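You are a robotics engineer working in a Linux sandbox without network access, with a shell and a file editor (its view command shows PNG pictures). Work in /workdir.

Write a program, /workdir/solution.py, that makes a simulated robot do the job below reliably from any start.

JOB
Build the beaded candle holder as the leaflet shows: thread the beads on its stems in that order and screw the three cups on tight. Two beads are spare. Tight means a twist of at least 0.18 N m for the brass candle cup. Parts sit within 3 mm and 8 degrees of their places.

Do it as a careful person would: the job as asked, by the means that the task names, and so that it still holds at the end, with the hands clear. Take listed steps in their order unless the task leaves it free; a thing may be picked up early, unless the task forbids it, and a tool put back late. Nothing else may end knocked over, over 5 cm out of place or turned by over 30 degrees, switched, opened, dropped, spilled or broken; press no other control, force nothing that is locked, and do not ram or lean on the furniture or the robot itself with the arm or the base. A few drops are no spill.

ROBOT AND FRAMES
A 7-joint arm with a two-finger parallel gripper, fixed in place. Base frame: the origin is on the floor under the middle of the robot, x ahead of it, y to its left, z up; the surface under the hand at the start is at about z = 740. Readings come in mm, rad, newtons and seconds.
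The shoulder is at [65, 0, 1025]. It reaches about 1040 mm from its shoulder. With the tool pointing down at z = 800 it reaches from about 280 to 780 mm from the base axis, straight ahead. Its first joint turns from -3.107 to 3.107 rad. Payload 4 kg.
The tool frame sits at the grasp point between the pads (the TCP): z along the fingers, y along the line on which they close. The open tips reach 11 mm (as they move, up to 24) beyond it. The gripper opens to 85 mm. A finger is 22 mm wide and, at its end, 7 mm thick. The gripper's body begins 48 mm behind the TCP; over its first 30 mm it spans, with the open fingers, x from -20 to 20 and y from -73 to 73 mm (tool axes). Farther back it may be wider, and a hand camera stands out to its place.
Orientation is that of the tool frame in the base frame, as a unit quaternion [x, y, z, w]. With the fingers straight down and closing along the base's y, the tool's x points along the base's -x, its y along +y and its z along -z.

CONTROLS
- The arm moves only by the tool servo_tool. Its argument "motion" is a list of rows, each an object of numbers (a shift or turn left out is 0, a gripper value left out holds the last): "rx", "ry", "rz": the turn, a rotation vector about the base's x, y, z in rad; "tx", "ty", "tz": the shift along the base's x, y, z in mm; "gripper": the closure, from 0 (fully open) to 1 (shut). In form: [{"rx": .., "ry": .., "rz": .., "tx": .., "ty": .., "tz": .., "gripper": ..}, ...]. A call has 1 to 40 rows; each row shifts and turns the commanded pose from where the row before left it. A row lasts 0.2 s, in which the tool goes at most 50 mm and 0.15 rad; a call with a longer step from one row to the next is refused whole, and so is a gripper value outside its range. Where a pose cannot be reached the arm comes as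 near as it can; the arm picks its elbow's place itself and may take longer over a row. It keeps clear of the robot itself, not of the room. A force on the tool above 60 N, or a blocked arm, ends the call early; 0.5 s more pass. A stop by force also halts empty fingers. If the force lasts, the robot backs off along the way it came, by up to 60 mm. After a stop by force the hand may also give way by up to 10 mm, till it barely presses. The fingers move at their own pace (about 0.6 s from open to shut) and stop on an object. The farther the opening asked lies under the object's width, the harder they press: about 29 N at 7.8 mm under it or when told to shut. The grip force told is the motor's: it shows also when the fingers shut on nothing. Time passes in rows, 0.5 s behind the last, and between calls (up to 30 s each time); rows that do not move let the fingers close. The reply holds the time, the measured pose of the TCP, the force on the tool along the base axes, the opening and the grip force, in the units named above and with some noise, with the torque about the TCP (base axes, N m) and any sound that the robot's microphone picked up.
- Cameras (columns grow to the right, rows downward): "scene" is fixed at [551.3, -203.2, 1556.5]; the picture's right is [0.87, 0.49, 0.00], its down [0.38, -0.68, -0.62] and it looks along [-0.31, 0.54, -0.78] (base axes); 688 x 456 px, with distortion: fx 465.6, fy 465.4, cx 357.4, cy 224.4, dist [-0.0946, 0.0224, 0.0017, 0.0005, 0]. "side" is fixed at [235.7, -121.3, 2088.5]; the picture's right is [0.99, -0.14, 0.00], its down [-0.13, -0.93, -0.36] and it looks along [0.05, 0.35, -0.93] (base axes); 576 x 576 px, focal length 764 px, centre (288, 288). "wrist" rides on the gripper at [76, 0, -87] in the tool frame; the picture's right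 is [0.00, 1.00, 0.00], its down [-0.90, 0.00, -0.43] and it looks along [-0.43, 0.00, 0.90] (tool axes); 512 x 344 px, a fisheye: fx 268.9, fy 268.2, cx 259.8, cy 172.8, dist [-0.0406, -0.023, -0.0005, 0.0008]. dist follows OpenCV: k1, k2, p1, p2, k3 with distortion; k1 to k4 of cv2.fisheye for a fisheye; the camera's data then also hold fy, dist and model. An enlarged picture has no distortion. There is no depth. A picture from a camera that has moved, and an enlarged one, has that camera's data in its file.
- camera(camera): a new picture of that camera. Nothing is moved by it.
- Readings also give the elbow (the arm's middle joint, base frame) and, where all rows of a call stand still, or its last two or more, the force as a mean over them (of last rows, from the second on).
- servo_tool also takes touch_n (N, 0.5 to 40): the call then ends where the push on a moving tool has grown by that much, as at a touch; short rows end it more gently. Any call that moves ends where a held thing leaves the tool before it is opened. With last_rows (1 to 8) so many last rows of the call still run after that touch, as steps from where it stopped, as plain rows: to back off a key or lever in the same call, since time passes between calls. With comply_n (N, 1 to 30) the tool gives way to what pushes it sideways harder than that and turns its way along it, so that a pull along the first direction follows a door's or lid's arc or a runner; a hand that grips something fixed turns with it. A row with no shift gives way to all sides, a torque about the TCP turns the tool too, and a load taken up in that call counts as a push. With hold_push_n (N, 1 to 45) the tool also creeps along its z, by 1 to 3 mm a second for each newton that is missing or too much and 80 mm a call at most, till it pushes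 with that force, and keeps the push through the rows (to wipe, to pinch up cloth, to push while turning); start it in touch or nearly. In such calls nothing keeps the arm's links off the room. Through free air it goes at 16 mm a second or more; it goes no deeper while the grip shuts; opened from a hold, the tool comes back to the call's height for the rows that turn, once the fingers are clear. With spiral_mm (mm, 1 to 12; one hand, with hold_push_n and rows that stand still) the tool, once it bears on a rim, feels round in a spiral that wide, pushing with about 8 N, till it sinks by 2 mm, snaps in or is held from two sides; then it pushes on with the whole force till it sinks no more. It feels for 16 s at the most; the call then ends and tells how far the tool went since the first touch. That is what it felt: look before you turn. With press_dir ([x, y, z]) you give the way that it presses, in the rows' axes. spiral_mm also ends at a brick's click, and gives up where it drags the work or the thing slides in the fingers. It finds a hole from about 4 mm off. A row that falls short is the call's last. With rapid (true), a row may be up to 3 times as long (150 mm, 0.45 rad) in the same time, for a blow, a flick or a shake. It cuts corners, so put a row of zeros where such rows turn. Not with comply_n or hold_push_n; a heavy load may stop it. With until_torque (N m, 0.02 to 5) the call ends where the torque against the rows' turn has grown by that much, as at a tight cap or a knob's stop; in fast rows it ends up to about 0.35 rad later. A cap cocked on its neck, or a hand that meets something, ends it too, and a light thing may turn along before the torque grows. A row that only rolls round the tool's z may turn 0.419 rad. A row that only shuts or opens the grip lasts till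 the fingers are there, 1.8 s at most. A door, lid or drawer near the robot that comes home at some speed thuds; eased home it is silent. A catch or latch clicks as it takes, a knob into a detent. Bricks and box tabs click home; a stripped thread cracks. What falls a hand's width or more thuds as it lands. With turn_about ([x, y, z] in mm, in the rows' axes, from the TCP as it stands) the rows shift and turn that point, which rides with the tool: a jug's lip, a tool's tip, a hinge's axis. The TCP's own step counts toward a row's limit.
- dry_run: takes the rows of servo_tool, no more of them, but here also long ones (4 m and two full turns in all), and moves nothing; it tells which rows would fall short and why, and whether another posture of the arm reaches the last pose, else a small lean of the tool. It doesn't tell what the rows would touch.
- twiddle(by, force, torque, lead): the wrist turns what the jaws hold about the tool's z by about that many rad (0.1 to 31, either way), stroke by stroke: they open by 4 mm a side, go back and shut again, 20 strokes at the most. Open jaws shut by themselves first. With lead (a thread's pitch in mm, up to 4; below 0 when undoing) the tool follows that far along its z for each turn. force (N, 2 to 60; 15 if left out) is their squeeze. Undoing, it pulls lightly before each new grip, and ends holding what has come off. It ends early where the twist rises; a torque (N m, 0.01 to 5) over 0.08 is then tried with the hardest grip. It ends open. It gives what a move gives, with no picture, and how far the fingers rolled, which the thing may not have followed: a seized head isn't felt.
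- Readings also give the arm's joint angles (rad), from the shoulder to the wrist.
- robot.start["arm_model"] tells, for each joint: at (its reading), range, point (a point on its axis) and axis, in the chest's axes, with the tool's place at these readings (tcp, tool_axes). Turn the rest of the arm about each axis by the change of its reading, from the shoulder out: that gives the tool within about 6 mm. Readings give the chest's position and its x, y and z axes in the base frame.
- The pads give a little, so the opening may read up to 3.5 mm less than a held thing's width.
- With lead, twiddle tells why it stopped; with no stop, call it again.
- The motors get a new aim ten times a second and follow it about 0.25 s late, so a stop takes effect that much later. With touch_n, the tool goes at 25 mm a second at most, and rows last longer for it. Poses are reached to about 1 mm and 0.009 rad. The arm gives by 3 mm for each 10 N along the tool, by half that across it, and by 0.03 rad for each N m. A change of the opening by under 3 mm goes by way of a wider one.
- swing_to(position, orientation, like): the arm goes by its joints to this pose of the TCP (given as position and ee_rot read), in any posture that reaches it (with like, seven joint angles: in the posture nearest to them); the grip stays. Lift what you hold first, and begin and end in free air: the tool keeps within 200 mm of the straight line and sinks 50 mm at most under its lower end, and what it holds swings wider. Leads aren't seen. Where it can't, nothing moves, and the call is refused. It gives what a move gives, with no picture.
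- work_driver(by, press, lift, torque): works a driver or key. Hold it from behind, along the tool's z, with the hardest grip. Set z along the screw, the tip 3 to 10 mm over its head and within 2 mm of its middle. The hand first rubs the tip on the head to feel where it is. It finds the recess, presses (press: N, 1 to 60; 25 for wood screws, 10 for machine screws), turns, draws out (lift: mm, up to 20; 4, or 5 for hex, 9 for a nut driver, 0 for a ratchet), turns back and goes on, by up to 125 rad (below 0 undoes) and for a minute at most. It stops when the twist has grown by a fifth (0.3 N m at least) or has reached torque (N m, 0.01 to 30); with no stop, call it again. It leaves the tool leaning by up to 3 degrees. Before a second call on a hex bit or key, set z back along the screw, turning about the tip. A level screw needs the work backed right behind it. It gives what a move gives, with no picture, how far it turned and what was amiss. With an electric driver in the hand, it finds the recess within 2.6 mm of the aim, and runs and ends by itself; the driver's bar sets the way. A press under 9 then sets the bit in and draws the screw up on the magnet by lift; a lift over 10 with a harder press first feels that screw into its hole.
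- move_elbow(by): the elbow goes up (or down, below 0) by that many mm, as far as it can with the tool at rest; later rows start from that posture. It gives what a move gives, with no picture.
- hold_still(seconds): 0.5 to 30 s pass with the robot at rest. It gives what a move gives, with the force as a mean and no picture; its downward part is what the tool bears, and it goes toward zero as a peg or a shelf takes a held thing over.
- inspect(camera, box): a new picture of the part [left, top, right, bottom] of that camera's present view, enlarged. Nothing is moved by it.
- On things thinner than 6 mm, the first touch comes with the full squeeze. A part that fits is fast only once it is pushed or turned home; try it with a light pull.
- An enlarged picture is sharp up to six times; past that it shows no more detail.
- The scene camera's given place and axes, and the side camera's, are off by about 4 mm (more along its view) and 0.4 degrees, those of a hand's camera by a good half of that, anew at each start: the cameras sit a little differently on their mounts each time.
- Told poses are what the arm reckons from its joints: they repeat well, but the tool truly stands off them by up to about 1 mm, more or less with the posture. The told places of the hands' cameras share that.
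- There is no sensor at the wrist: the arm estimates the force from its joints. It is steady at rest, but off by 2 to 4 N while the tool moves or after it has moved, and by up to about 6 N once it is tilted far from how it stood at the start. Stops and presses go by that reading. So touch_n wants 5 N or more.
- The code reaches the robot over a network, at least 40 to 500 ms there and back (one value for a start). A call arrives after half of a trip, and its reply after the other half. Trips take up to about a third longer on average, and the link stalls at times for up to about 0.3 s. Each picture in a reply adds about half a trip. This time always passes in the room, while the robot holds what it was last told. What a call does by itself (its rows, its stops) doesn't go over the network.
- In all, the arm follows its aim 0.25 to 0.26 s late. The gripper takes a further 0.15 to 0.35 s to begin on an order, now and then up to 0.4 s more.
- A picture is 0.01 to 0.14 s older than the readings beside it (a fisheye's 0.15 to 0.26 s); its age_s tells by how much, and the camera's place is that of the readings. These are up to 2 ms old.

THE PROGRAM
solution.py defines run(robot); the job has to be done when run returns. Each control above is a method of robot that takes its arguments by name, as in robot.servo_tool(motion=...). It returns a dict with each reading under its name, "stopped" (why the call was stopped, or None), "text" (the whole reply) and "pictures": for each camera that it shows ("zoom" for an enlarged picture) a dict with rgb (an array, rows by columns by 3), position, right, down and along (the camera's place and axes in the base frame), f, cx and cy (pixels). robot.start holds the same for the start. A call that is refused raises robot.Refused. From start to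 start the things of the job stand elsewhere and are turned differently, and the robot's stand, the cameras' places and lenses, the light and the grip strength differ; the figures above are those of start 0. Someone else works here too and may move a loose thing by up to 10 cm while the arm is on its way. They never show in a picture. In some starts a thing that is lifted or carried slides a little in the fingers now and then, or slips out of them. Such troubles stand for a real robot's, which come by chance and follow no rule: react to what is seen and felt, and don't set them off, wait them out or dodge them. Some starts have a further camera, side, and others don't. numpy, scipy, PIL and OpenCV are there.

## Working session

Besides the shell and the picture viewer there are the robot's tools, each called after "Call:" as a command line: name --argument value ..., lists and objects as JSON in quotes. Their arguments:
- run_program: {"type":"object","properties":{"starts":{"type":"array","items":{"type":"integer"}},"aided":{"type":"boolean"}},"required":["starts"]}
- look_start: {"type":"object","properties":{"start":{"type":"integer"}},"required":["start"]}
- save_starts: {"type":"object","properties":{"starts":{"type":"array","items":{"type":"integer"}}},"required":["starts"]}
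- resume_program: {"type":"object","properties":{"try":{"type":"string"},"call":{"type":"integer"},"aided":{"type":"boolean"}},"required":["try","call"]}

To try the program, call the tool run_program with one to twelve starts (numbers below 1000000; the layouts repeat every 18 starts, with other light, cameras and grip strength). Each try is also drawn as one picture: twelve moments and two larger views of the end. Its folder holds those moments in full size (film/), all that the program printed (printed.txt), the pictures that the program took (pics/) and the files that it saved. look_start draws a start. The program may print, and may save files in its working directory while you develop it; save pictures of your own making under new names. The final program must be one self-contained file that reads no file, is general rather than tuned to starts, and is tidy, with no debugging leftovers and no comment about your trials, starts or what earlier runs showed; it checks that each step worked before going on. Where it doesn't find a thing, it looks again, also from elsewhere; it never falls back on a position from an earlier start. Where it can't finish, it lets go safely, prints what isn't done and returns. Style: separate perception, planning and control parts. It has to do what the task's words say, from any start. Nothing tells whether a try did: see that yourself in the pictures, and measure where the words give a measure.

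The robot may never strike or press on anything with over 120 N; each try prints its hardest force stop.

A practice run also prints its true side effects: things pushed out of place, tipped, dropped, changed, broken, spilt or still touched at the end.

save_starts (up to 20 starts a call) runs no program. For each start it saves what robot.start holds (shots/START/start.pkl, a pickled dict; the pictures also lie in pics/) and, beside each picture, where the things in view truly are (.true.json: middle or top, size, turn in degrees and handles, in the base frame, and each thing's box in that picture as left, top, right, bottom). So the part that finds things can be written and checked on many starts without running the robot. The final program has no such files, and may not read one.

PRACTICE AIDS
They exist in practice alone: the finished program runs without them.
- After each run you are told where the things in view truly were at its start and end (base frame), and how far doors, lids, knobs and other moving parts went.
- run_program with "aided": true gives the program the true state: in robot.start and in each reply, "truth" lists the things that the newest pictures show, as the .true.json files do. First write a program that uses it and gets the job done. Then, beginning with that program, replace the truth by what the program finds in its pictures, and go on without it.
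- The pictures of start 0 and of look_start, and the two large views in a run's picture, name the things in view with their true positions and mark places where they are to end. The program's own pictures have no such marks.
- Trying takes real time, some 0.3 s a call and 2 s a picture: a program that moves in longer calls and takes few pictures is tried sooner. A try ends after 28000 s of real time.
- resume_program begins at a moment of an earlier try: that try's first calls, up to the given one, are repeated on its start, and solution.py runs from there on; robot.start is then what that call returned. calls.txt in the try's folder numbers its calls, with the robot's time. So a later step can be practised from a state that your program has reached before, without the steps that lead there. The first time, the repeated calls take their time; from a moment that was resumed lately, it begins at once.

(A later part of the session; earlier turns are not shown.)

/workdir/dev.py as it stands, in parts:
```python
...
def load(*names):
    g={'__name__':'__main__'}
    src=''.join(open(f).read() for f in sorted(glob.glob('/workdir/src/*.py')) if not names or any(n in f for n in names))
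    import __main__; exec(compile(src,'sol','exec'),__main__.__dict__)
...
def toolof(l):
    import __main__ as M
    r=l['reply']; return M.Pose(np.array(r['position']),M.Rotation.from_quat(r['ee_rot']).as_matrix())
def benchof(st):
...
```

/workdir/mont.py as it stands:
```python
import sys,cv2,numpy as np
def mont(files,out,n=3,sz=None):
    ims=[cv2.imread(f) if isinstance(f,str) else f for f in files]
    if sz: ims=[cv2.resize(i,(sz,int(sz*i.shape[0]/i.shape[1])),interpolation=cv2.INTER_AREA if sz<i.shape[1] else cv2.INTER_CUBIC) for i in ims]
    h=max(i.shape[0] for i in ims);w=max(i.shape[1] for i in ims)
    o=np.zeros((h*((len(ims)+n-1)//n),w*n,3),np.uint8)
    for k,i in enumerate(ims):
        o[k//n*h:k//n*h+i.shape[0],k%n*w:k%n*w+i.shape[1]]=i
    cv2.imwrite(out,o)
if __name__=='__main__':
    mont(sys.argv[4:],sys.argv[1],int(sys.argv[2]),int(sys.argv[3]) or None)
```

Call:
run_program --starts '[137,138,139,140,141,142,143,145,146,149]'

```text
start 137: the program ran to its end; ended at 1344 s after 610 calls; force stops 0; side effects: none; picture: runs/061_start137/film.png
truly, at the start (base frame, mm): orange bicone bead middle [279.0, 238.0, 751.0], turned 163.0 degrees; white disc bead middle [212.0, 450.0, 745.0], turned 152.0 degrees; blue round bead middle [-27.0, 522.0, 751.0], turned -151.0 degrees; teal wheel bead middle [150.0, 409.0, 748.0], turned 90.0 degrees; red barrel bead middle [714.0, 161.0, 754.0], turned 54.0 degrees; black drum bead middle [235.0, 578.0, 755.0], turned -53.0 degrees; white disc bead middle [600.0, 367.0, 745.0], turned -72.0 degrees; red barrel bead middle [275.0, 652.0, 754.0], turned 152.0 degrees; teal wheel bead middle [521.0, 28.0, 748.0], turned -141.0 degrees; orange bicone bead middle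 [278.0, 835.0, 751.0], turned -171.0 degrees; blue round bead middle [336.0, 345.0, 751.0], turned 73.0 degrees; orange bicone bead middle [405.0, 298.0, 751.0], turned -113.0 degrees; white disc bead middle [354.0, 179.0, 745.0], turned 17.0 degrees; blue round bead middle [516.0, 295.0, 756.0], turned 177.0 degrees; teal wheel bead middle [329.0, 267.0, 748.0], turned -91.0 degrees; red barrel bead middle [566.0, 342.0, 751.0], turned 144.0 degrees
truly, at the end (base frame, mm): orange bicone bead middle [428.0, 378.0, 781.0], turned 130.0 degrees; white disc bead middle [308.0, 499.0, 798.0], turned 122.0 degrees; blue round bead middle [427.0, 378.0, 814.0], turned 143.0 degrees; teal wheel bead middle [427.0, 378.0, 834.0], turned 57.0 degrees; red barrel bead middle [367.0, 439.0, 814.0], turned 75.0 degrees; black drum bead middle [368.0, 439.0, 780.0], turned -75.0 degrees; white disc bead middle [427.0, 378.0, 798.0], turned -58.0 degrees; red barrel bead middle [308.0, 499.0, 856.0], turned 121.0 degrees; teal wheel bead middle [367.0, 439.0, 836.0], turned -102.0 degrees; orange bicone bead middle [367.0, 438.0, 855.0], turned 145.0 degrees; blue round bead middle [367.0, 438.0, 878.0], turned -18.0 degrees; orange bicone bead middle [308.0, 499.0, 781.0], turned -106.0 degrees; white disc bead middle [367.0, 439.0, 795.0], turned 59.0 degrees; blue round bead middle [307.0, 499.0, 814.0], turned -170.0 degrees; teal wheel bead middle [308.0, 499.0, 834.0], turned -93.0 degrees; red barrel bead middle [427.0, 378.0, 856.0], turned 2.0 degrees
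Looking again: the fingers missed the white part.
Looking again: the white part is not clearly seen.
Looking again: the white part is no longer where it was.
The left cup is tightened to 0.64 N m.
The right cup is tightened to 0.52 N m.
The middle cup is tightened to 0.56 N m.
The candle holder is built and its cups are tight.

start 138: the program ran to its end; ended at 1208 s after 594 calls; force stops 0; side effects: none; picture: runs/061_start138/film.png
truly, at the start (base frame, mm): orange bicone bead middle [394.0, 571.0, 751.0], turned -32.0 degrees; white disc bead middle [45.0, 506.0, 745.0], turned -114.0 degrees; blue round bead middle [282.0, 323.0, 751.0], turned 135.0 degrees; teal wheel bead middle [97.0, 405.0, 748.0], turned 129.0 degrees; red barrel bead middle [639.0, 88.0, 754.0], turned -160.0 degrees; black drum bead middle [174.0, 344.0, 750.0], turned 129.0 degrees; white disc bead middle [724.0, 276.0, 745.0], turned 78.0 degrees; red barrel bead middle [284.0, 574.0, 754.0], turned -41.0 degrees; teal wheel bead middle [580.0, 419.0, 748.0], turned 73.0 degrees; orange bicone bead middle [357.0, 612.0, 751.0], turned 135.0 degrees; blue round bead middle [314.0, 364.0, 751.0], turned 167.0 degrees; orange bicone bead middle [334.0, 141.0, 751.0], turned -125.0 degrees; white disc bead middle [614.0, 213.0, 750.0], turned -87.0 degrees; blue round bead middle [523.0, 110.0, 756.0], turned 96.0 degrees; teal wheel bead middle [596.0, 12.0, 748.0], turned -150.0 degrees; red barrel bead middle [476.0, 443.0, 754.0], turned -112.0 degrees
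truly, at the end (base frame, mm): orange bicone bead middle [307.0, 498.0, 781.0], turned -49.0 degrees; white disc bead middle [307.0, 498.0, 798.0], turned -162.0 degrees; blue round bead middle [427.0, 378.0, 814.0], turned 124.0 degrees; teal wheel bead middle [427.0, 378.0, 834.0], turned 81.0 degrees; red barrel bead middle [308.0, 499.0, 856.0], turned -130.0 degrees; black drum bead middle [367.0, 439.0, 780.0], turned 107.0 degrees; white disc bead middle [367.0, 438.0, 795.0], turned 102.0 degrees; red barrel bead middle [427.0, 379.0, 856.0], turned -102.0 degrees; teal wheel bead middle [367.0, 439.0, 836.0], turned 76.0 degrees; orange bicone bead middle [367.0, 439.0, 855.0], turned 106.0 degrees; blue round bead middle [367.0, 438.0, 878.0], turned 105.0 degrees; orange bicone bead middle [428.0, 378.0, 781.0], turned -108.0 degrees; white disc bead middle [427.0, 378.0, 798.0], turned -55.0 degrees; blue round bead middle [308.0, 499.0, 814.0], turned 122.0 degrees; teal wheel bead middle [308.0, 499.0, 834.0], turned -104.0 degrees; red barrel bead middle [367.0, 438.0, 814.0], turned -119.0 degrees
Looking again: the orange part is no longer where it was.
Looking again: the white part is no longer where it was.
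The left cup is tightened to 0.40 N m.
The right cup is tightened to 0.37 N m.
The middle cup is tightened to 0.51 N m.
The candle holder is built and its cups are tight.

start 139: the program ran to its end; ended at 1242 s after 581 calls; force stops 0; side effects: none; picture: runs/061_start139/film.png
truly, at the start (base frame, mm): orange bicone bead middle [631.0, 386.0, 751.0], turned -2.0 degrees; white disc bead middle [422.0, 570.0, 745.0], turned -76.0 degrees; blue round bead middle [235.0, 326.0, 751.0], turned 31.0 degrees; teal wheel bead middle [71.0, 795.0, 748.0], turned 23.0 degrees; red barrel bead middle [304.0, 296.0, 754.0], turned 143.0 degrees; black drum bead middle [160.0, 464.0, 750.0], turned -72.0 degrees; white disc bead middle [695.0, 264.0, 750.0], turned 89.0 degrees; red barrel bead middle [10.0, 569.0, 754.0], turned 60.0 degrees; teal wheel bead middle [576.0, 61.0, 748.0], turned -139.0 degrees; orange bicone bead middle [383.0, 645.0, 751.0], turned -121.0 degrees; blue round bead middle [345.0, 689.0, 751.0], turned -84.0 degrees; orange bicone bead middle [474.0, 516.0, 751.0], turned 125.0 degrees; white disc bead middle [588.0, 233.0, 750.0], turned -29.0 degrees; blue round bead middle [407.0, 273.0, 751.0], turned 31.0 degrees; teal wheel bead middle [550.0, 439.0, 748.0], turned 55.0 degrees; red barrel bead middle [713.0, 347.0, 754.0], turned 27.0 degrees
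truly, at the end (base frame, mm): orange bicone bead middle [343.0, 533.0, 781.0], turned 9.0 degrees; white disc bead middle [343.0, 533.0, 798.0], turned -91.0 degrees; blue round bead middle [343.0, 533.0, 814.0], turned 10.0 degrees; teal wheel bead middle [402.0, 473.0, 836.0], turned -13.0 degrees; red barrel bead middle [343.0, 534.0, 856.0], turned 142.0 degrees; black drum bead middle [403.0, 473.0, 780.0], turned -101.0 degrees; white disc bead middle [402.0, 473.0, 795.0], turned 131.0 degrees; red barrel bead middle [403.0, 473.0, 814.0], turned 6.0 degrees; teal wheel bead middle [462.0, 412.0, 834.0], turned -96.0 degrees; orange bicone bead middle [402.0, 472.0, 855.0], turned -150.0 degrees; blue round bead middle [402.0, 472.0, 878.0], turned -102.0 degrees; orange bicone bead middle [462.0, 412.0, 781.0], turned 121.0 degrees; white disc bead middle [462.0, 412.0, 798.0], turned -9.0 degrees; blue round bead middle [462.0, 412.0, 814.0], turned 1.0 degrees; teal wheel bead middle [343.0, 533.0, 834.0], turned 54.0 degrees; red barrel bead middle [462.0, 412.0, 856.0], turned 40.0 degrees
The left cup is tightened to 0.41 N m.
The right cup is tightened to 0.31 N m.
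The middle cup is tightened to 0.36 N m.
The candle holder is built and its cups are tight.

start 140: the program ran to its end; ended at 1332 s after 610 calls; force stops 0; side effects: none; picture: runs/061_start140/film.png
truly, at the start (base frame, mm): orange bicone bead middle [509.0, 500.0, 751.0], turned -7.0 degrees; white disc bead middle [142.0, 433.0, 745.0], turned -46.0 degrees; blue round bead middle [231.0, 817.0, 753.0], turned 126.0 degrees; teal wheel bead middle [209.0, 719.0, 753.0], turned 22.0 degrees; red barrel bead middle [298.0, 634.0, 754.0], turned -22.0 degrees; black drum bead middle [16.0, 744.0, 755.0], turned 71.0 degrees; white disc bead middle [383.0, 137.0, 745.0], turned 63.0 degrees; red barrel bead middle [43.0, 473.0, 754.0], turned 41.0 degrees; teal wheel bead middle [682.0, 292.0, 748.0], turned -84.0 degrees; orange bicone bead middle [11.0, 580.0, 751.0], turned 108.0 degrees; blue round bead middle [53.0, 707.0, 756.0], turned 126.0 degrees; orange bicone bead middle [453.0, 408.0, 756.0], turned 82.0 degrees; white disc bead middle [288.0, 329.0, 745.0], turned -157.0 degrees; blue round bead middle [177.0, 342.0, 751.0], turned 34.0 degrees; teal wheel bead middle [482.0, 96.0, 748.0], turned -149.0 degrees; red barrel bead middle [374.0, 291.0, 759.0], turned -97.0 degrees
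truly, at the end (base frame, mm): orange bicone bead middle [298.0, 509.0, 855.0], turned -11.0 degrees; white disc bead middle [238.0, 569.0, 798.0], turned -81.0 degrees; blue round bead middle [297.0, 509.0, 878.0], turned -171.0 degrees; teal wheel bead middle [297.0, 509.0, 836.0], turned -14.0 degrees; red barrel bead middle [357.0, 449.0, 856.0], turned -56.0 degrees; black drum bead middle [298.0, 509.0, 780.0], turned 33.0 degrees; white disc bead middle [297.0, 509.0, 795.0], turned 77.0 degrees; red barrel bead middle [237.0, 569.0, 856.0], turned -7.0 degrees; teal wheel bead middle [357.0, 449.0, 834.0], turned -72.0 degrees; orange bicone bead middle [357.0, 449.0, 781.0], turned 53.0 degrees; blue round bead middle [357.0, 448.0, 814.0], turned 77.0 degrees; orange bicone bead middle [237.0, 569.0, 781.0], turned 84.0 degrees; white disc bead middle [357.0, 449.0, 798.0], turned -172.0 degrees; blue round bead middle [238.0, 569.0, 814.0], turned 9.0 degrees; teal wheel bead middle [237.0, 569.0, 834.0], turned -123.0 degrees; red barrel bead middle [297.0, 509.0, 814.0], turned -111.0 degrees
The left cup is tightened to 0.51 N m.
The right cup is tightened to 0.44 N m.
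The middle cup is tightened to 0.48 N m.
The candle holder is built and its cups are tight.

start 141: the program ran to its end; ended at 1267 s after 590 calls; force stops 0; side effects: none; picture: runs/061_start141/film.png
truly, at the start (base frame, mm): orange bicone bead middle [711.0, 333.0, 751.0], turned 102.0 degrees; white disc bead middle [298.0, 302.0, 745.0], turned -145.0 degrees; blue round bead middle [169.0, 429.0, 751.0], turned -14.0 degrees; teal wheel bead middle [9.0, 520.0, 748.0], turned -142.0 degrees; red barrel bead middle [390.0, 179.0, 751.0], turned 142.0 degrees; black drum bead middle [14.0, 704.0, 750.0], turned 104.0 degrees; white disc bead middle [357.0, 286.0, 745.0], turned 24.0 degrees; red barrel bead middle [277.0, 811.0, 754.0], turned -66.0 degrees; teal wheel bead middle [516.0, 20.0, 748.0], turned -47.0 degrees; orange bicone bead middle [198.0, 336.0, 751.0], turned 148.0 degrees; blue round bead middle [-32.0, 605.0, 751.0], turned -69.0 degrees; orange bicone bead middle [253.0, 266.0, 751.0], turned 61.0 degrees; white disc bead middle [352.0, 156.0, 745.0], turned 170.0 degrees; blue round bead middle [416.0, 99.0, 751.0], turned -128.0 degrees; teal wheel bead middle [559.0, 156.0, 753.0], turned 117.0 degrees; red barrel bead middle [747.0, 156.0, 754.0], turned -44.0 degrees
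truly, at the end (base frame, mm): orange bicone bead middle [428.0, 378.0, 781.0], turned 83.0 degrees; white disc bead middle [308.0, 499.0, 798.0], turned -127.0 degrees; blue round bead middle [428.0, 378.0, 814.0], turned -44.0 degrees; teal wheel bead middle [368.0, 438.0, 836.0], turned 167.0 degrees; red barrel bead middle [368.0, 438.0, 814.0], turned 167.0 degrees; black drum bead middle [368.0, 438.0, 780.0], turned 51.0 degrees; white disc bead middle [428.0, 378.0, 798.0], turned 24.0 degrees; red barrel bead middle [428.0, 378.0, 856.0], turned -71.0 degrees; teal wheel bead middle [308.0, 499.0, 834.0], turned -4.0 degrees; orange bicone bead middle [308.0, 499.0, 781.0], turned 130.0 degrees; blue round bead middle [368.0, 438.0, 878.0], turned -129.0 degrees; orange bicone bead middle [368.0, 438.0, 855.0], turned 45.0 degrees; white disc bead middle [367.0, 439.0, 795.0], turned -173.0 degrees; blue round bead middle [308.0, 499.0, 814.0], turned -104.0 degrees; teal wheel bead middle [428.0, 378.0, 834.0], turned 145.0 degrees; red barrel bead middle [308.0, 499.0, 856.0], turned -15.0 degrees
The left cup is tightened to 0.48 N m.
The right cup is tightened to 0.38 N m.
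The middle cup is tightened to 0.42 N m.
The candle holder is built and its cups are tight.

start 142: the program ran to its end; ended at 1206 s after 586 calls; force stops 0; side effects: none; picture: runs/061_start142/film.png
truly, at the start (base frame, mm): orange bicone bead middle [236.0, 279.0, 751.0], turned -116.0 degrees; white disc bead middle [64.0, 533.0, 750.0], turned 169.0 degrees; blue round bead middle [3.0, 706.0, 751.0], turned -72.0 degrees; teal wheel bead middle [210.0, 598.0, 753.0], turned -73.0 degrees; red barrel bead middle [549.0, 173.0, 759.0], turned -127.0 degrees; black drum bead middle [163.0, 366.0, 750.0], turned 150.0 degrees; white disc bead middle [357.0, 288.0, 745.0], turned 93.0 degrees; red barrel bead middle [-4.0, 518.0, 754.0], turned 134.0 degrees; teal wheel bead middle [380.0, 133.0, 748.0], turned 51.0 degrees; orange bicone bead middle [368.0, 637.0, 751.0], turned 38.0 degrees; blue round bead middle [76.0, 466.0, 751.0], turned -104.0 degrees; orange bicone bead middle [606.0, 93.0, 751.0], turned -136.0 degrees; white disc bead middle [479.0, 165.0, 750.0], turned 11.0 degrees; blue round bead middle [299.0, 244.0, 751.0], turned -153.0 degrees; teal wheel bead middle [633.0, 48.0, 748.0], turned -142.0 degrees; red barrel bead middle [667.0, 111.0, 754.0], turned 28.0 degrees
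truly, at the end (base frame, mm): orange bicone bead middle [428.0, 379.0, 781.0], turned -125.0 degrees; white disc bead middle [428.0, 379.0, 798.0], turned 123.0 degrees; blue round bead middle [428.0, 379.0, 814.0], turned -124.0 degrees; teal wheel bead middle [308.0, 499.0, 834.0], turned -104.0 degrees; red barrel bead middle [368.0, 439.0, 814.0], turned -111.0 degrees; black drum bead middle [368.0, 439.0, 780.0], turned 133.0 degrees; white disc bead middle [368.0, 439.0, 795.0], turned 140.0 degrees; red barrel bead middle [428.0, 379.0, 856.0], turned 88.0 degrees; teal wheel bead middle [368.0, 438.0, 836.0], turned 65.0 degrees; orange bicone bead middle [307.0, 499.0, 781.0], turned 23.0 degrees; blue round bead middle [308.0, 498.0, 814.0], turned -142.0 degrees; orange bicone bead middle [368.0, 439.0, 855.0], turned -105.0 degrees; white disc bead middle [308.0, 499.0, 798.0], turned 42.0 degrees; blue round bead middle [368.0, 438.0, 878.0], turned -153.0 degrees; teal wheel bead middle [428.0, 379.0, 834.0], turned -82.0 degrees; red barrel bead middle [307.0, 499.0, 856.0], turned 56.0 degrees
The left cup is tightened to 0.36 N m.
The right cup is tightened to 0.45 N m.
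The middle cup is tightened to 0.46 N m.
The candle holder is built and its cups are tight.

start 143: the program ran to its end; ended at 1237 s after 593 calls; force stops 0; side effects: none; picture: runs/061_start143/film.png
truly, at the start (base frame, mm): orange bicone bead middle [491.0, 113.0, 756.0], turned 99.0 degrees; white disc bead middle [-41.0, 774.0, 745.0], turned -63.0 degrees; blue round bead middle [416.0, 505.0, 751.0], turned -24.0 degrees; teal wheel bead middle [-101.0, 675.0, 748.0], turned 116.0 degrees; red barrel bead middle [350.0, 357.0, 754.0], turned -47.0 degrees; black drum bead middle [33.0, 684.0, 755.0], turned -9.0 degrees; white disc bead middle [464.0, 260.0, 750.0], turned -20.0 degrees; red barrel bead middle [-47.0, 573.0, 754.0], turned -99.0 degrees; teal wheel bead middle [375.0, 139.0, 748.0], turned -19.0 degrees; orange bicone bead middle [4.0, 745.0, 751.0], turned -35.0 degrees; blue round bead middle [177.0, 798.0, 751.0], turned 77.0 degrees; orange bicone bead middle [576.0, 328.0, 751.0], turned 133.0 degrees; white disc bead middle [679.0, 147.0, 745.0], turned -160.0 degrees; blue round bead middle [333.0, 191.0, 751.0], turned 88.0 degrees; teal wheel bead middle [477.0, 479.0, 748.0], turned -29.0 degrees; red barrel bead middle [258.0, 336.0, 754.0], turned -84.0 degrees
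truly, at the end (base frame, mm): orange bicone bead middle [272.0, 534.0, 781.0], turned 124.0 degrees; white disc bead middle [332.0, 474.0, 795.0], turned -124.0 degrees; blue round bead middle [273.0, 534.0, 814.0], turned -37.0 degrees; teal wheel bead middle [272.0, 534.0, 834.0], turned 55.0 degrees; red barrel bead middle [392.0, 414.0, 856.0], turned -34.0 degrees; black drum bead middle [333.0, 474.0, 780.0], turned -60.0 degrees; white disc bead middle [393.0, 414.0, 798.0], turned -8.0 degrees; red barrel bead middle [332.0, 474.0, 814.0], turned -163.0 degrees; teal wheel bead middle [333.0, 474.0, 836.0], turned -7.0 degrees; orange bicone bead middle [332.0, 474.0, 855.0], turned -79.0 degrees; blue round bead middle [332.0, 474.0, 878.0], turned 47.0 degrees; orange bicone bead middle [393.0, 414.0, 781.0], turned 144.0 degrees; white disc bead middle [272.0, 534.0, 798.0], turned -125.0 degrees; blue round bead middle [392.0, 414.0, 814.0], turned 178.0 degrees; teal wheel bead middle [392.0, 414.0, 834.0], turned -32.0 degrees; red barrel bead middle [273.0, 534.0, 856.0], turned -71.0 degrees
The left cup is tightened to 0.38 N m.
Looking again: the stem missed the hole of the cup part.
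The right cup is tightened to 0.48 N m.
The middle cup is tightened to 0.39 N m.
The candle holder is built and its cups are tight.

start 145: the program ran to its end; ended at 1342 s after 646 calls; force stops 0; side effects: none; picture: runs/061_start145/film.png
truly, at the start (base frame, mm): orange bicone bead middle [581.0, 437.0, 751.0], turned 37.0 degrees; white disc bead middle [278.0, 640.0, 745.0], turned 53.0 degrees; blue round bead middle [140.0, 601.0, 756.0], turned 101.0 degrees; teal wheel bead middle [311.0, 598.0, 748.0], turned 147.0 degrees; red barrel bead middle [688.0, 273.0, 754.0], turned -98.0 degrees; black drum bead middle [-20.0, 700.0, 750.0], turned 137.0 degrees; white disc bead middle [414.0, 509.0, 745.0], turned -37.0 degrees; red barrel bead middle [94.0, 459.0, 754.0], turned -171.0 degrees; teal wheel bead middle [364.0, 263.0, 748.0], turned 164.0 degrees; orange bicone bead middle [320.0, 305.0, 751.0], turned 132.0 degrees; blue round bead middle [37.0, 483.0, 751.0], turned 165.0 degrees; orange bicone bead middle [560.0, 184.0, 756.0], turned 4.0 degrees; white disc bead middle [674.0, 360.0, 745.0], turned -108.0 degrees; blue round bead middle [204.0, 319.0, 751.0], turned 138.0 degrees; teal wheel bead middle [396.0, 129.0, 748.0], turned 64.0 degrees; red barrel bead middle [686.0, 144.0, 754.0], turned 87.0 degrees
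truly, at the end (base frame, mm): orange bicone bead middle [308.0, 498.0, 781.0], turned 27.0 degrees; white disc bead middle [369.0, 439.0, 795.0], turned 17.0 degrees; blue round bead middle [308.0, 499.0, 814.0], turned 74.0 degrees; teal wheel bead middle [428.0, 378.0, 834.0], turned 129.0 degrees; red barrel bead middle [308.0, 499.0, 856.0], turned -83.0 degrees; black drum bead middle [368.0, 438.0, 780.0], turned 92.0 degrees; white disc bead middle [308.0, 498.0, 798.0], turned -63.0 degrees; red barrel bead middle [369.0, 438.0, 814.0], turned 152.0 degrees; teal wheel bead middle [368.0, 438.0, 836.0], turned 169.0 degrees; orange bicone bead middle [368.0, 438.0, 855.0], turned 163.0 degrees; blue round bead middle [368.0, 438.0, 878.0], turned 119.0 degrees; orange bicone bead middle [428.0, 378.0, 781.0], turned 31.0 degrees; white disc bead middle [428.0, 378.0, 798.0], turned -96.0 degrees; blue round bead middle [429.0, 378.0, 814.0], turned 167.0 degrees; teal wheel bead middle [309.0, 498.0, 834.0], turned 93.0 degrees; red barrel bead middle [428.0, 378.0, 856.0], turned 115.0 degrees
Looking again: the black part is no longer where it was.
The left cup is tightened to 0.52 N m.
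The right cup is tightened to 0.50 N m.
The middle cup is tightened to 0.52 N m.
The candle holder is built and its cups are tight.

start 146: the program ran to its end; ended at 1321 s after 593 calls; force stops 0; side effects: none; picture: runs/061_start146/film.png
truly, at the start (base frame, mm): orange bicone bead middle [676.0, 90.0, 751.0], turned -148.0 degrees; white disc bead middle [459.0, 177.0, 745.0], turned 18.0 degrees; blue round bead middle [649.0, 421.0, 751.0], turned -137.0 degrees; teal wheel bead middle [449.0, 640.0, 748.0], turned 12.0 degrees; red barrel bead middle [592.0, -41.0, 759.0], turned 10.0 degrees; black drum bead middle [481.0, 504.0, 755.0], turned -168.0 degrees; white disc bead middle [707.0, -167.0, 745.0], turned -128.0 degrees; red barrel bead middle [492.0, 552.0, 759.0], turned 61.0 degrees; teal wheel bead middle [379.0, 57.0, 748.0], turned -93.0 degrees; orange bicone bead middle [431.0, 486.0, 756.0], turned 122.0 degrees; blue round bead middle [378.0, 316.0, 751.0], turned 114.0 degrees; orange bicone bead middle [608.0, 24.0, 756.0], turned 134.0 degrees; white disc bead middle [510.0, 28.0, 749.0], turned -160.0 degrees; blue round bead middle [439.0, 115.0, 751.0], turned 120.0 degrees; teal wheel bead middle [483.0, -233.0, 748.0], turned -26.0 degrees; red barrel bead middle [456.0, 274.0, 754.0], turned 157.0 degrees
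truly, at the end (base frame, mm): orange bicone bead middle [571.0, 285.0, 781.0], turned -174.0 degrees; white disc bead middle [570.0, 200.0, 795.0], turned -9.0 degrees; blue round bead middle [570.0, 200.0, 878.0], turned 146.0 degrees; teal wheel bead middle [570.0, 116.0, 834.0], turned -49.0 degrees; red barrel bead middle [570.0, 200.0, 814.0], turned 9.0 degrees; black drum bead middle [570.0, 200.0, 780.0], turned 146.0 degrees; white disc bead middle [571.0, 285.0, 798.0], turned -113.0 degrees; red barrel bead middle [571.0, 285.0, 856.0], turned 13.0 degrees; teal wheel bead middle [570.0, 200.0, 836.0], turned -105.0 degrees; orange bicone bead middle [570.0, 115.0, 781.0], turned 83.0 degrees; blue round bead middle [570.0, 285.0, 814.0], turned 100.0 degrees; orange bicone bead middle [570.0, 200.0, 855.0], turned 124.0 degrees; white disc bead middle [570.0, 115.0, 798.0], turned -78.0 degrees; blue round bead middle [570.0, 115.0, 814.0], turned 100.0 degrees; teal wheel bead middle [571.0, 285.0, 834.0], turned 4.0 degrees; red barrel bead middle [570.0, 115.0, 856.0], turned 110.0 degrees
The left cup is tightened to 0.48 N m.
The right cup is tightened to 0.31 N m.
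The middle cup is tightened to 0.59 N m.
The candle holder is built and its cups are tight.

start 149: the program ran to its end; ended at 1271 s after 605 calls; force stops 0; side effects: none; picture: runs/061_start149/film.png
truly, at the start (base frame, mm): orange bicone bead middle [622.0, 393.0, 751.0], turned 11.0 degrees; white disc bead middle [187.0, 756.0, 745.0], turned -29.0 degrees; blue round bead middle [291.0, 372.0, 751.0], turned -147.0 degrees; teal wheel bead middle [175.0, 565.0, 753.0], turned -159.0 degrees; red barrel bead middle [372.0, 144.0, 754.0], turned 155.0 degrees; black drum bead middle [50.0, 454.0, 750.0], turned -151.0 degrees; white disc bead middle [511.0, 247.0, 750.0], turned -55.0 degrees; red barrel bead middle [23.0, 531.0, 751.0], turned 124.0 degrees; teal wheel bead middle [726.0, 300.0, 748.0], turned -104.0 degrees; orange bicone bead middle [-4.0, 644.0, 751.0], turned -4.0 degrees; blue round bead middle [105.0, 629.0, 756.0], turned 81.0 degrees; orange bicone bead middle [666.0, 103.0, 751.0], turned 12.0 degrees; white disc bead middle [489.0, 69.0, 748.0], turned -59.0 degrees; blue round bead middle [517.0, 399.0, 751.0], turned -49.0 degrees; teal wheel bead middle [630.0, 291.0, 748.0], turned 55.0 degrees; red barrel bead middle [327.0, 181.0, 754.0], turned 174.0 degrees
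truly, at the end (base frame, mm): orange bicone bead middle [367.0, 439.0, 855.0], turned 79.0 degrees; white disc bead middle [367.0, 439.0, 795.0], turned -57.0 degrees; blue round bead middle [367.0, 439.0, 878.0], turned 167.0 degrees; teal wheel bead middle [427.0, 379.0, 834.0], turned 168.0 degrees; red barrel bead middle [308.0, 499.0, 856.0], turned -176.0 degrees; black drum bead middle [367.0, 439.0, 780.0], turned 130.0 degrees; white disc bead middle [308.0, 499.0, 798.0], turned -34.0 degrees; red barrel bead middle [367.0, 439.0, 814.0], turned 96.0 degrees; teal wheel bead middle [368.0, 439.0, 836.0], turned -90.0 degrees; orange bicone bead middle [428.0, 378.0, 781.0], turned -56.0 degrees; blue round bead middle [307.0, 500.0, 814.0], turned 31.0 degrees; orange bicone bead middle [308.0, 499.0, 781.0], turned 38.0 degrees; white disc bead middle [428.0, 378.0, 798.0], turned -38.0 degrees; blue round bead middle [428.0, 379.0, 814.0], turned -17.0 degrees; teal wheel bead middle [308.0, 499.0, 834.0], turned 69.0 degrees; red barrel bead middle [427.0, 379.0, 856.0], turned -172.0 degrees
Looking again: stopped in row 8: the held thing left the tool; the commanded pose is now the measured one.
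The left cup is tightened to 0.72 N m.
The right cup is tightened to 0.37 N m.
The middle cup is tightened to 0.54 N m.
The candle holder is built and its cups are tight.
```

```bash
cd /workdir; python3 - <<'E'
import glob,json,cv2,numpy as np
from dev import *
load()
H={137:(367,439),138:(367,439),139:(402,473),140:(297,509),141:(368,438),142:(368,439),143:(332,474),145:(368,438),146:(570,200),149:(367,439)}
tiles=[]
for s,(x,y) in H.items():
    d=f'runs/061_start{s}'
    im=cv2.imread(sorted(glob.glob(d+'/film/*.png'))[-1])
    j=json.load(open(d+'/pics/000_scene.json')); sc=cv2.imread(d+'/pics/000_scene.png')
    v=np.array([x,y,830.])-j['position']; z=v@j['along']; u=j['cx']+j['f']*(v@j['right'])/z; w=j['cy']+j['f']*(v@j['down'])/z
    k=im.shape[1]/sc.shape[1]; r=int(150*j['f']/z*k)
    t=cv2.resize(cv2.getRectSubPix(im,(2*r,2*r),(u*k,w*k)),(380,380),interpolation=cv2.INTER_CUBIC); cv2.putText(t,str(s),(5,25),0,.8,(0,255,255),2); tiles.append(t)
cv2.imwrite('v/a.png',np.vstack([np.hstack(tiles[:5]),np.hstack(tiles[5:])]))
E
awk '{print $1,$2,$4}' runs/061_start149/calls.txt | grep -n hold_still | head
```

```text
110:110 175.6 hold_still
```

View /workdir/v/a.png

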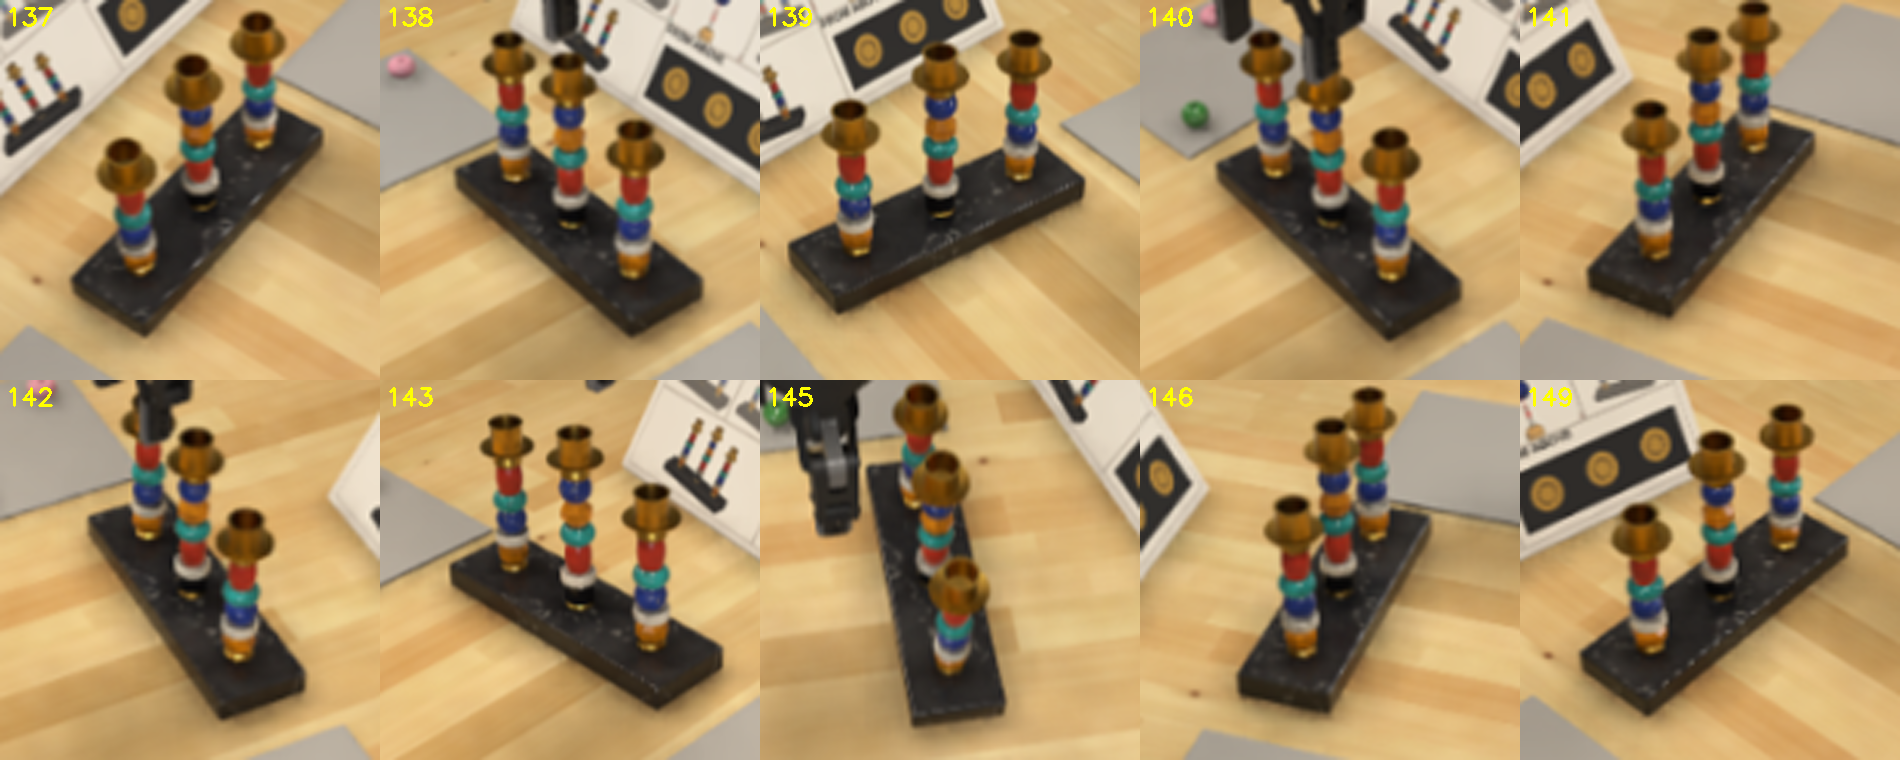

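```bash
cd /workdir; sed -n 100,122p runs/061_start149/calls.txt | tr '\n' ';'; echo; P=runs/061_start149/pics; ls $P | grep png | sed -n 48,64p | tr '\n' ' '; python3 mont.py v/a.png 6 300 $(ls $P/*.png | sed -n 50,61p); cmp solution.py final_v4.py && cmp solution.py runs/061_start149/solution.py && echo same; grep -nE "open\(|pickle|truth|start ?[0-9]|trial|debug" solution.py | head
```

```text
100 160.5 s inspect;101 163.9 s servo_tool;102 164.0 s camera;103 164.3 s inspect;104 165.5 s servo_tool;105 168.7 s servo_tool;106 170.6 s servo_tool;107 172.2 s servo_tool;108 172.2 s inspect;109 174.6 s servo_tool;110 175.6 s hold_still;111 177.0 s servo_tool;112 178.7 s servo_tool;113 178.7 s camera;114 181.5 s servo_tool;115 181.6 s camera;116 181.9 s inspect;117 183.1 s servo_tool;118 186.3 s servo_tool;119 188.0 s servo_tool;120 189.6 s servo_tool;121 189.7 s inspect;122 194.3 s servo_tool;
137_wrist.png 139_wrist.png 140_zoom.png 146_zoom.png 148_zoom.png 153_zoom.png 158_zoom.png 160_wrist.png 161_zoom.png 167_zoom.png 169_zoom.png 174_zoom.png 178_zoom.png 180_wrist.png 181_zoom.png 187_zoom.png 189_zoom.png same
```

View /workdir/v/a.png

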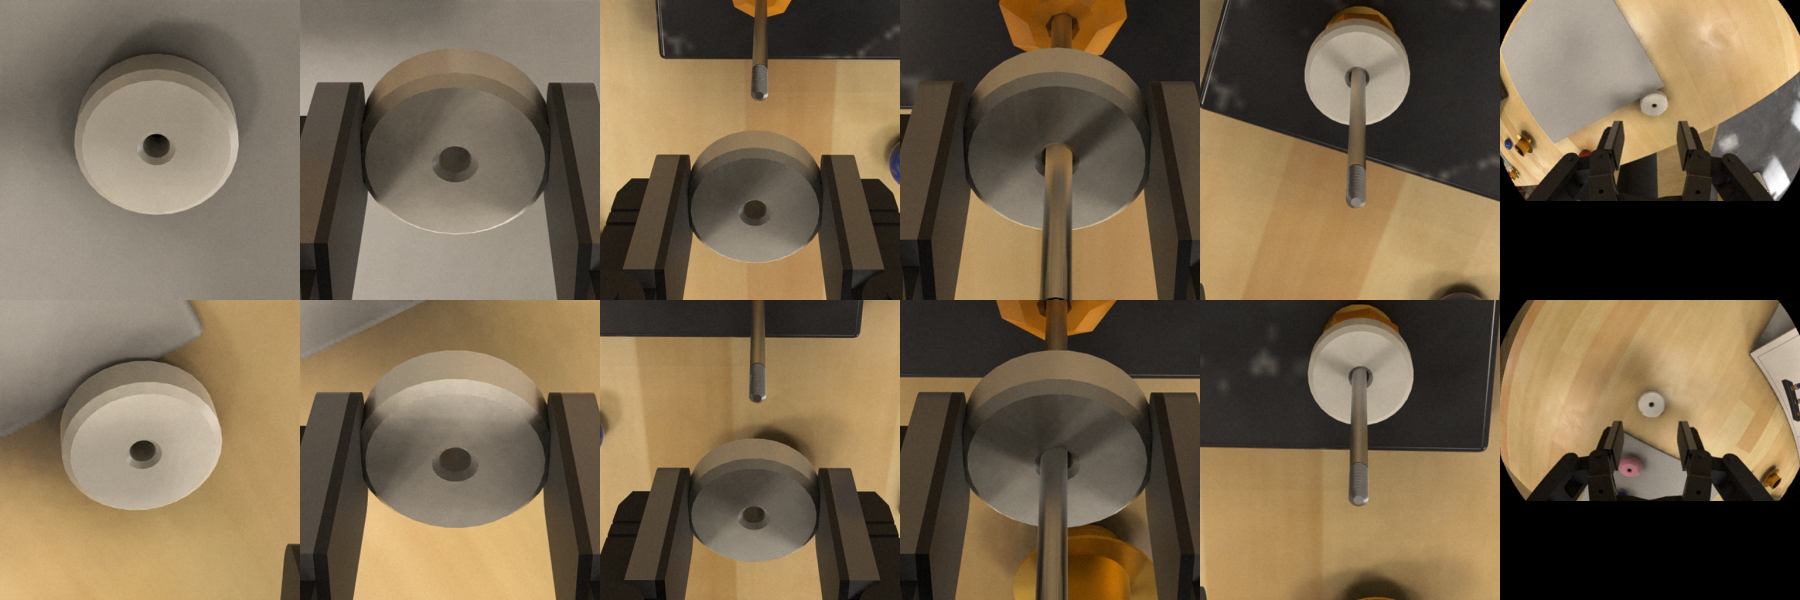

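```bash
cd /workdir; P=runs/061_start149/pics; ls $P/*.png | sed -n 41,47p | tr '\n' ' '; python3 mont.py v/a.png 4 400 $(ls $P/*.png | sed -n 40,47p)
```

```text
runs/061_start149/pics/111_zoom.png runs/061_start149/pics/113_zoom.png runs/061_start149/pics/118_zoom.png runs/061_start149/pics/122_zoom.png runs/061_start149/pics/125_wrist.png runs/061_start149/pics/126_zoom.png runs/061_start149/pics/131_zoom.png 
```

View /workdir/v/a.png

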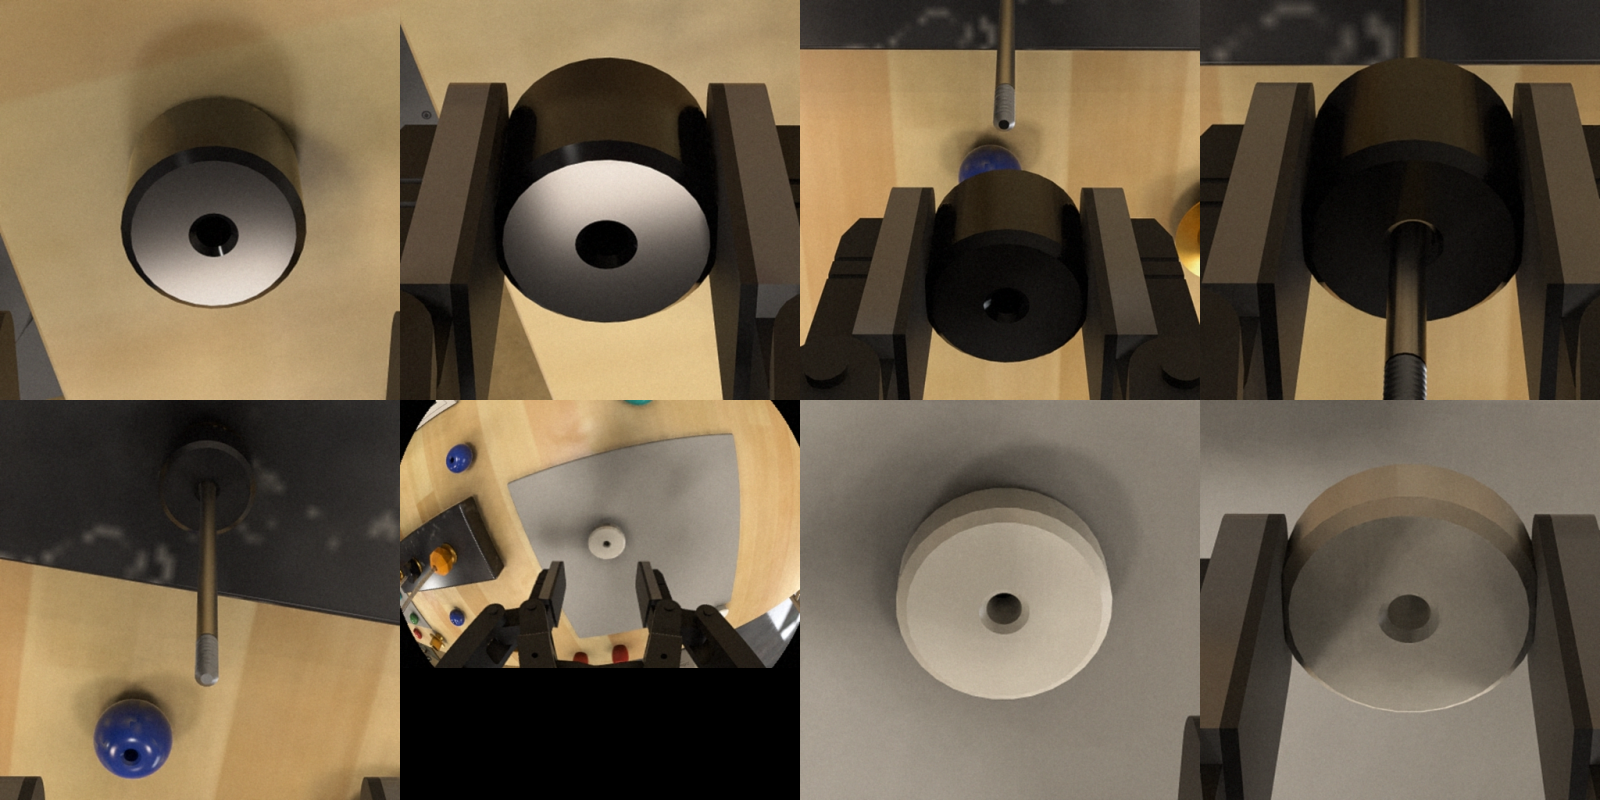

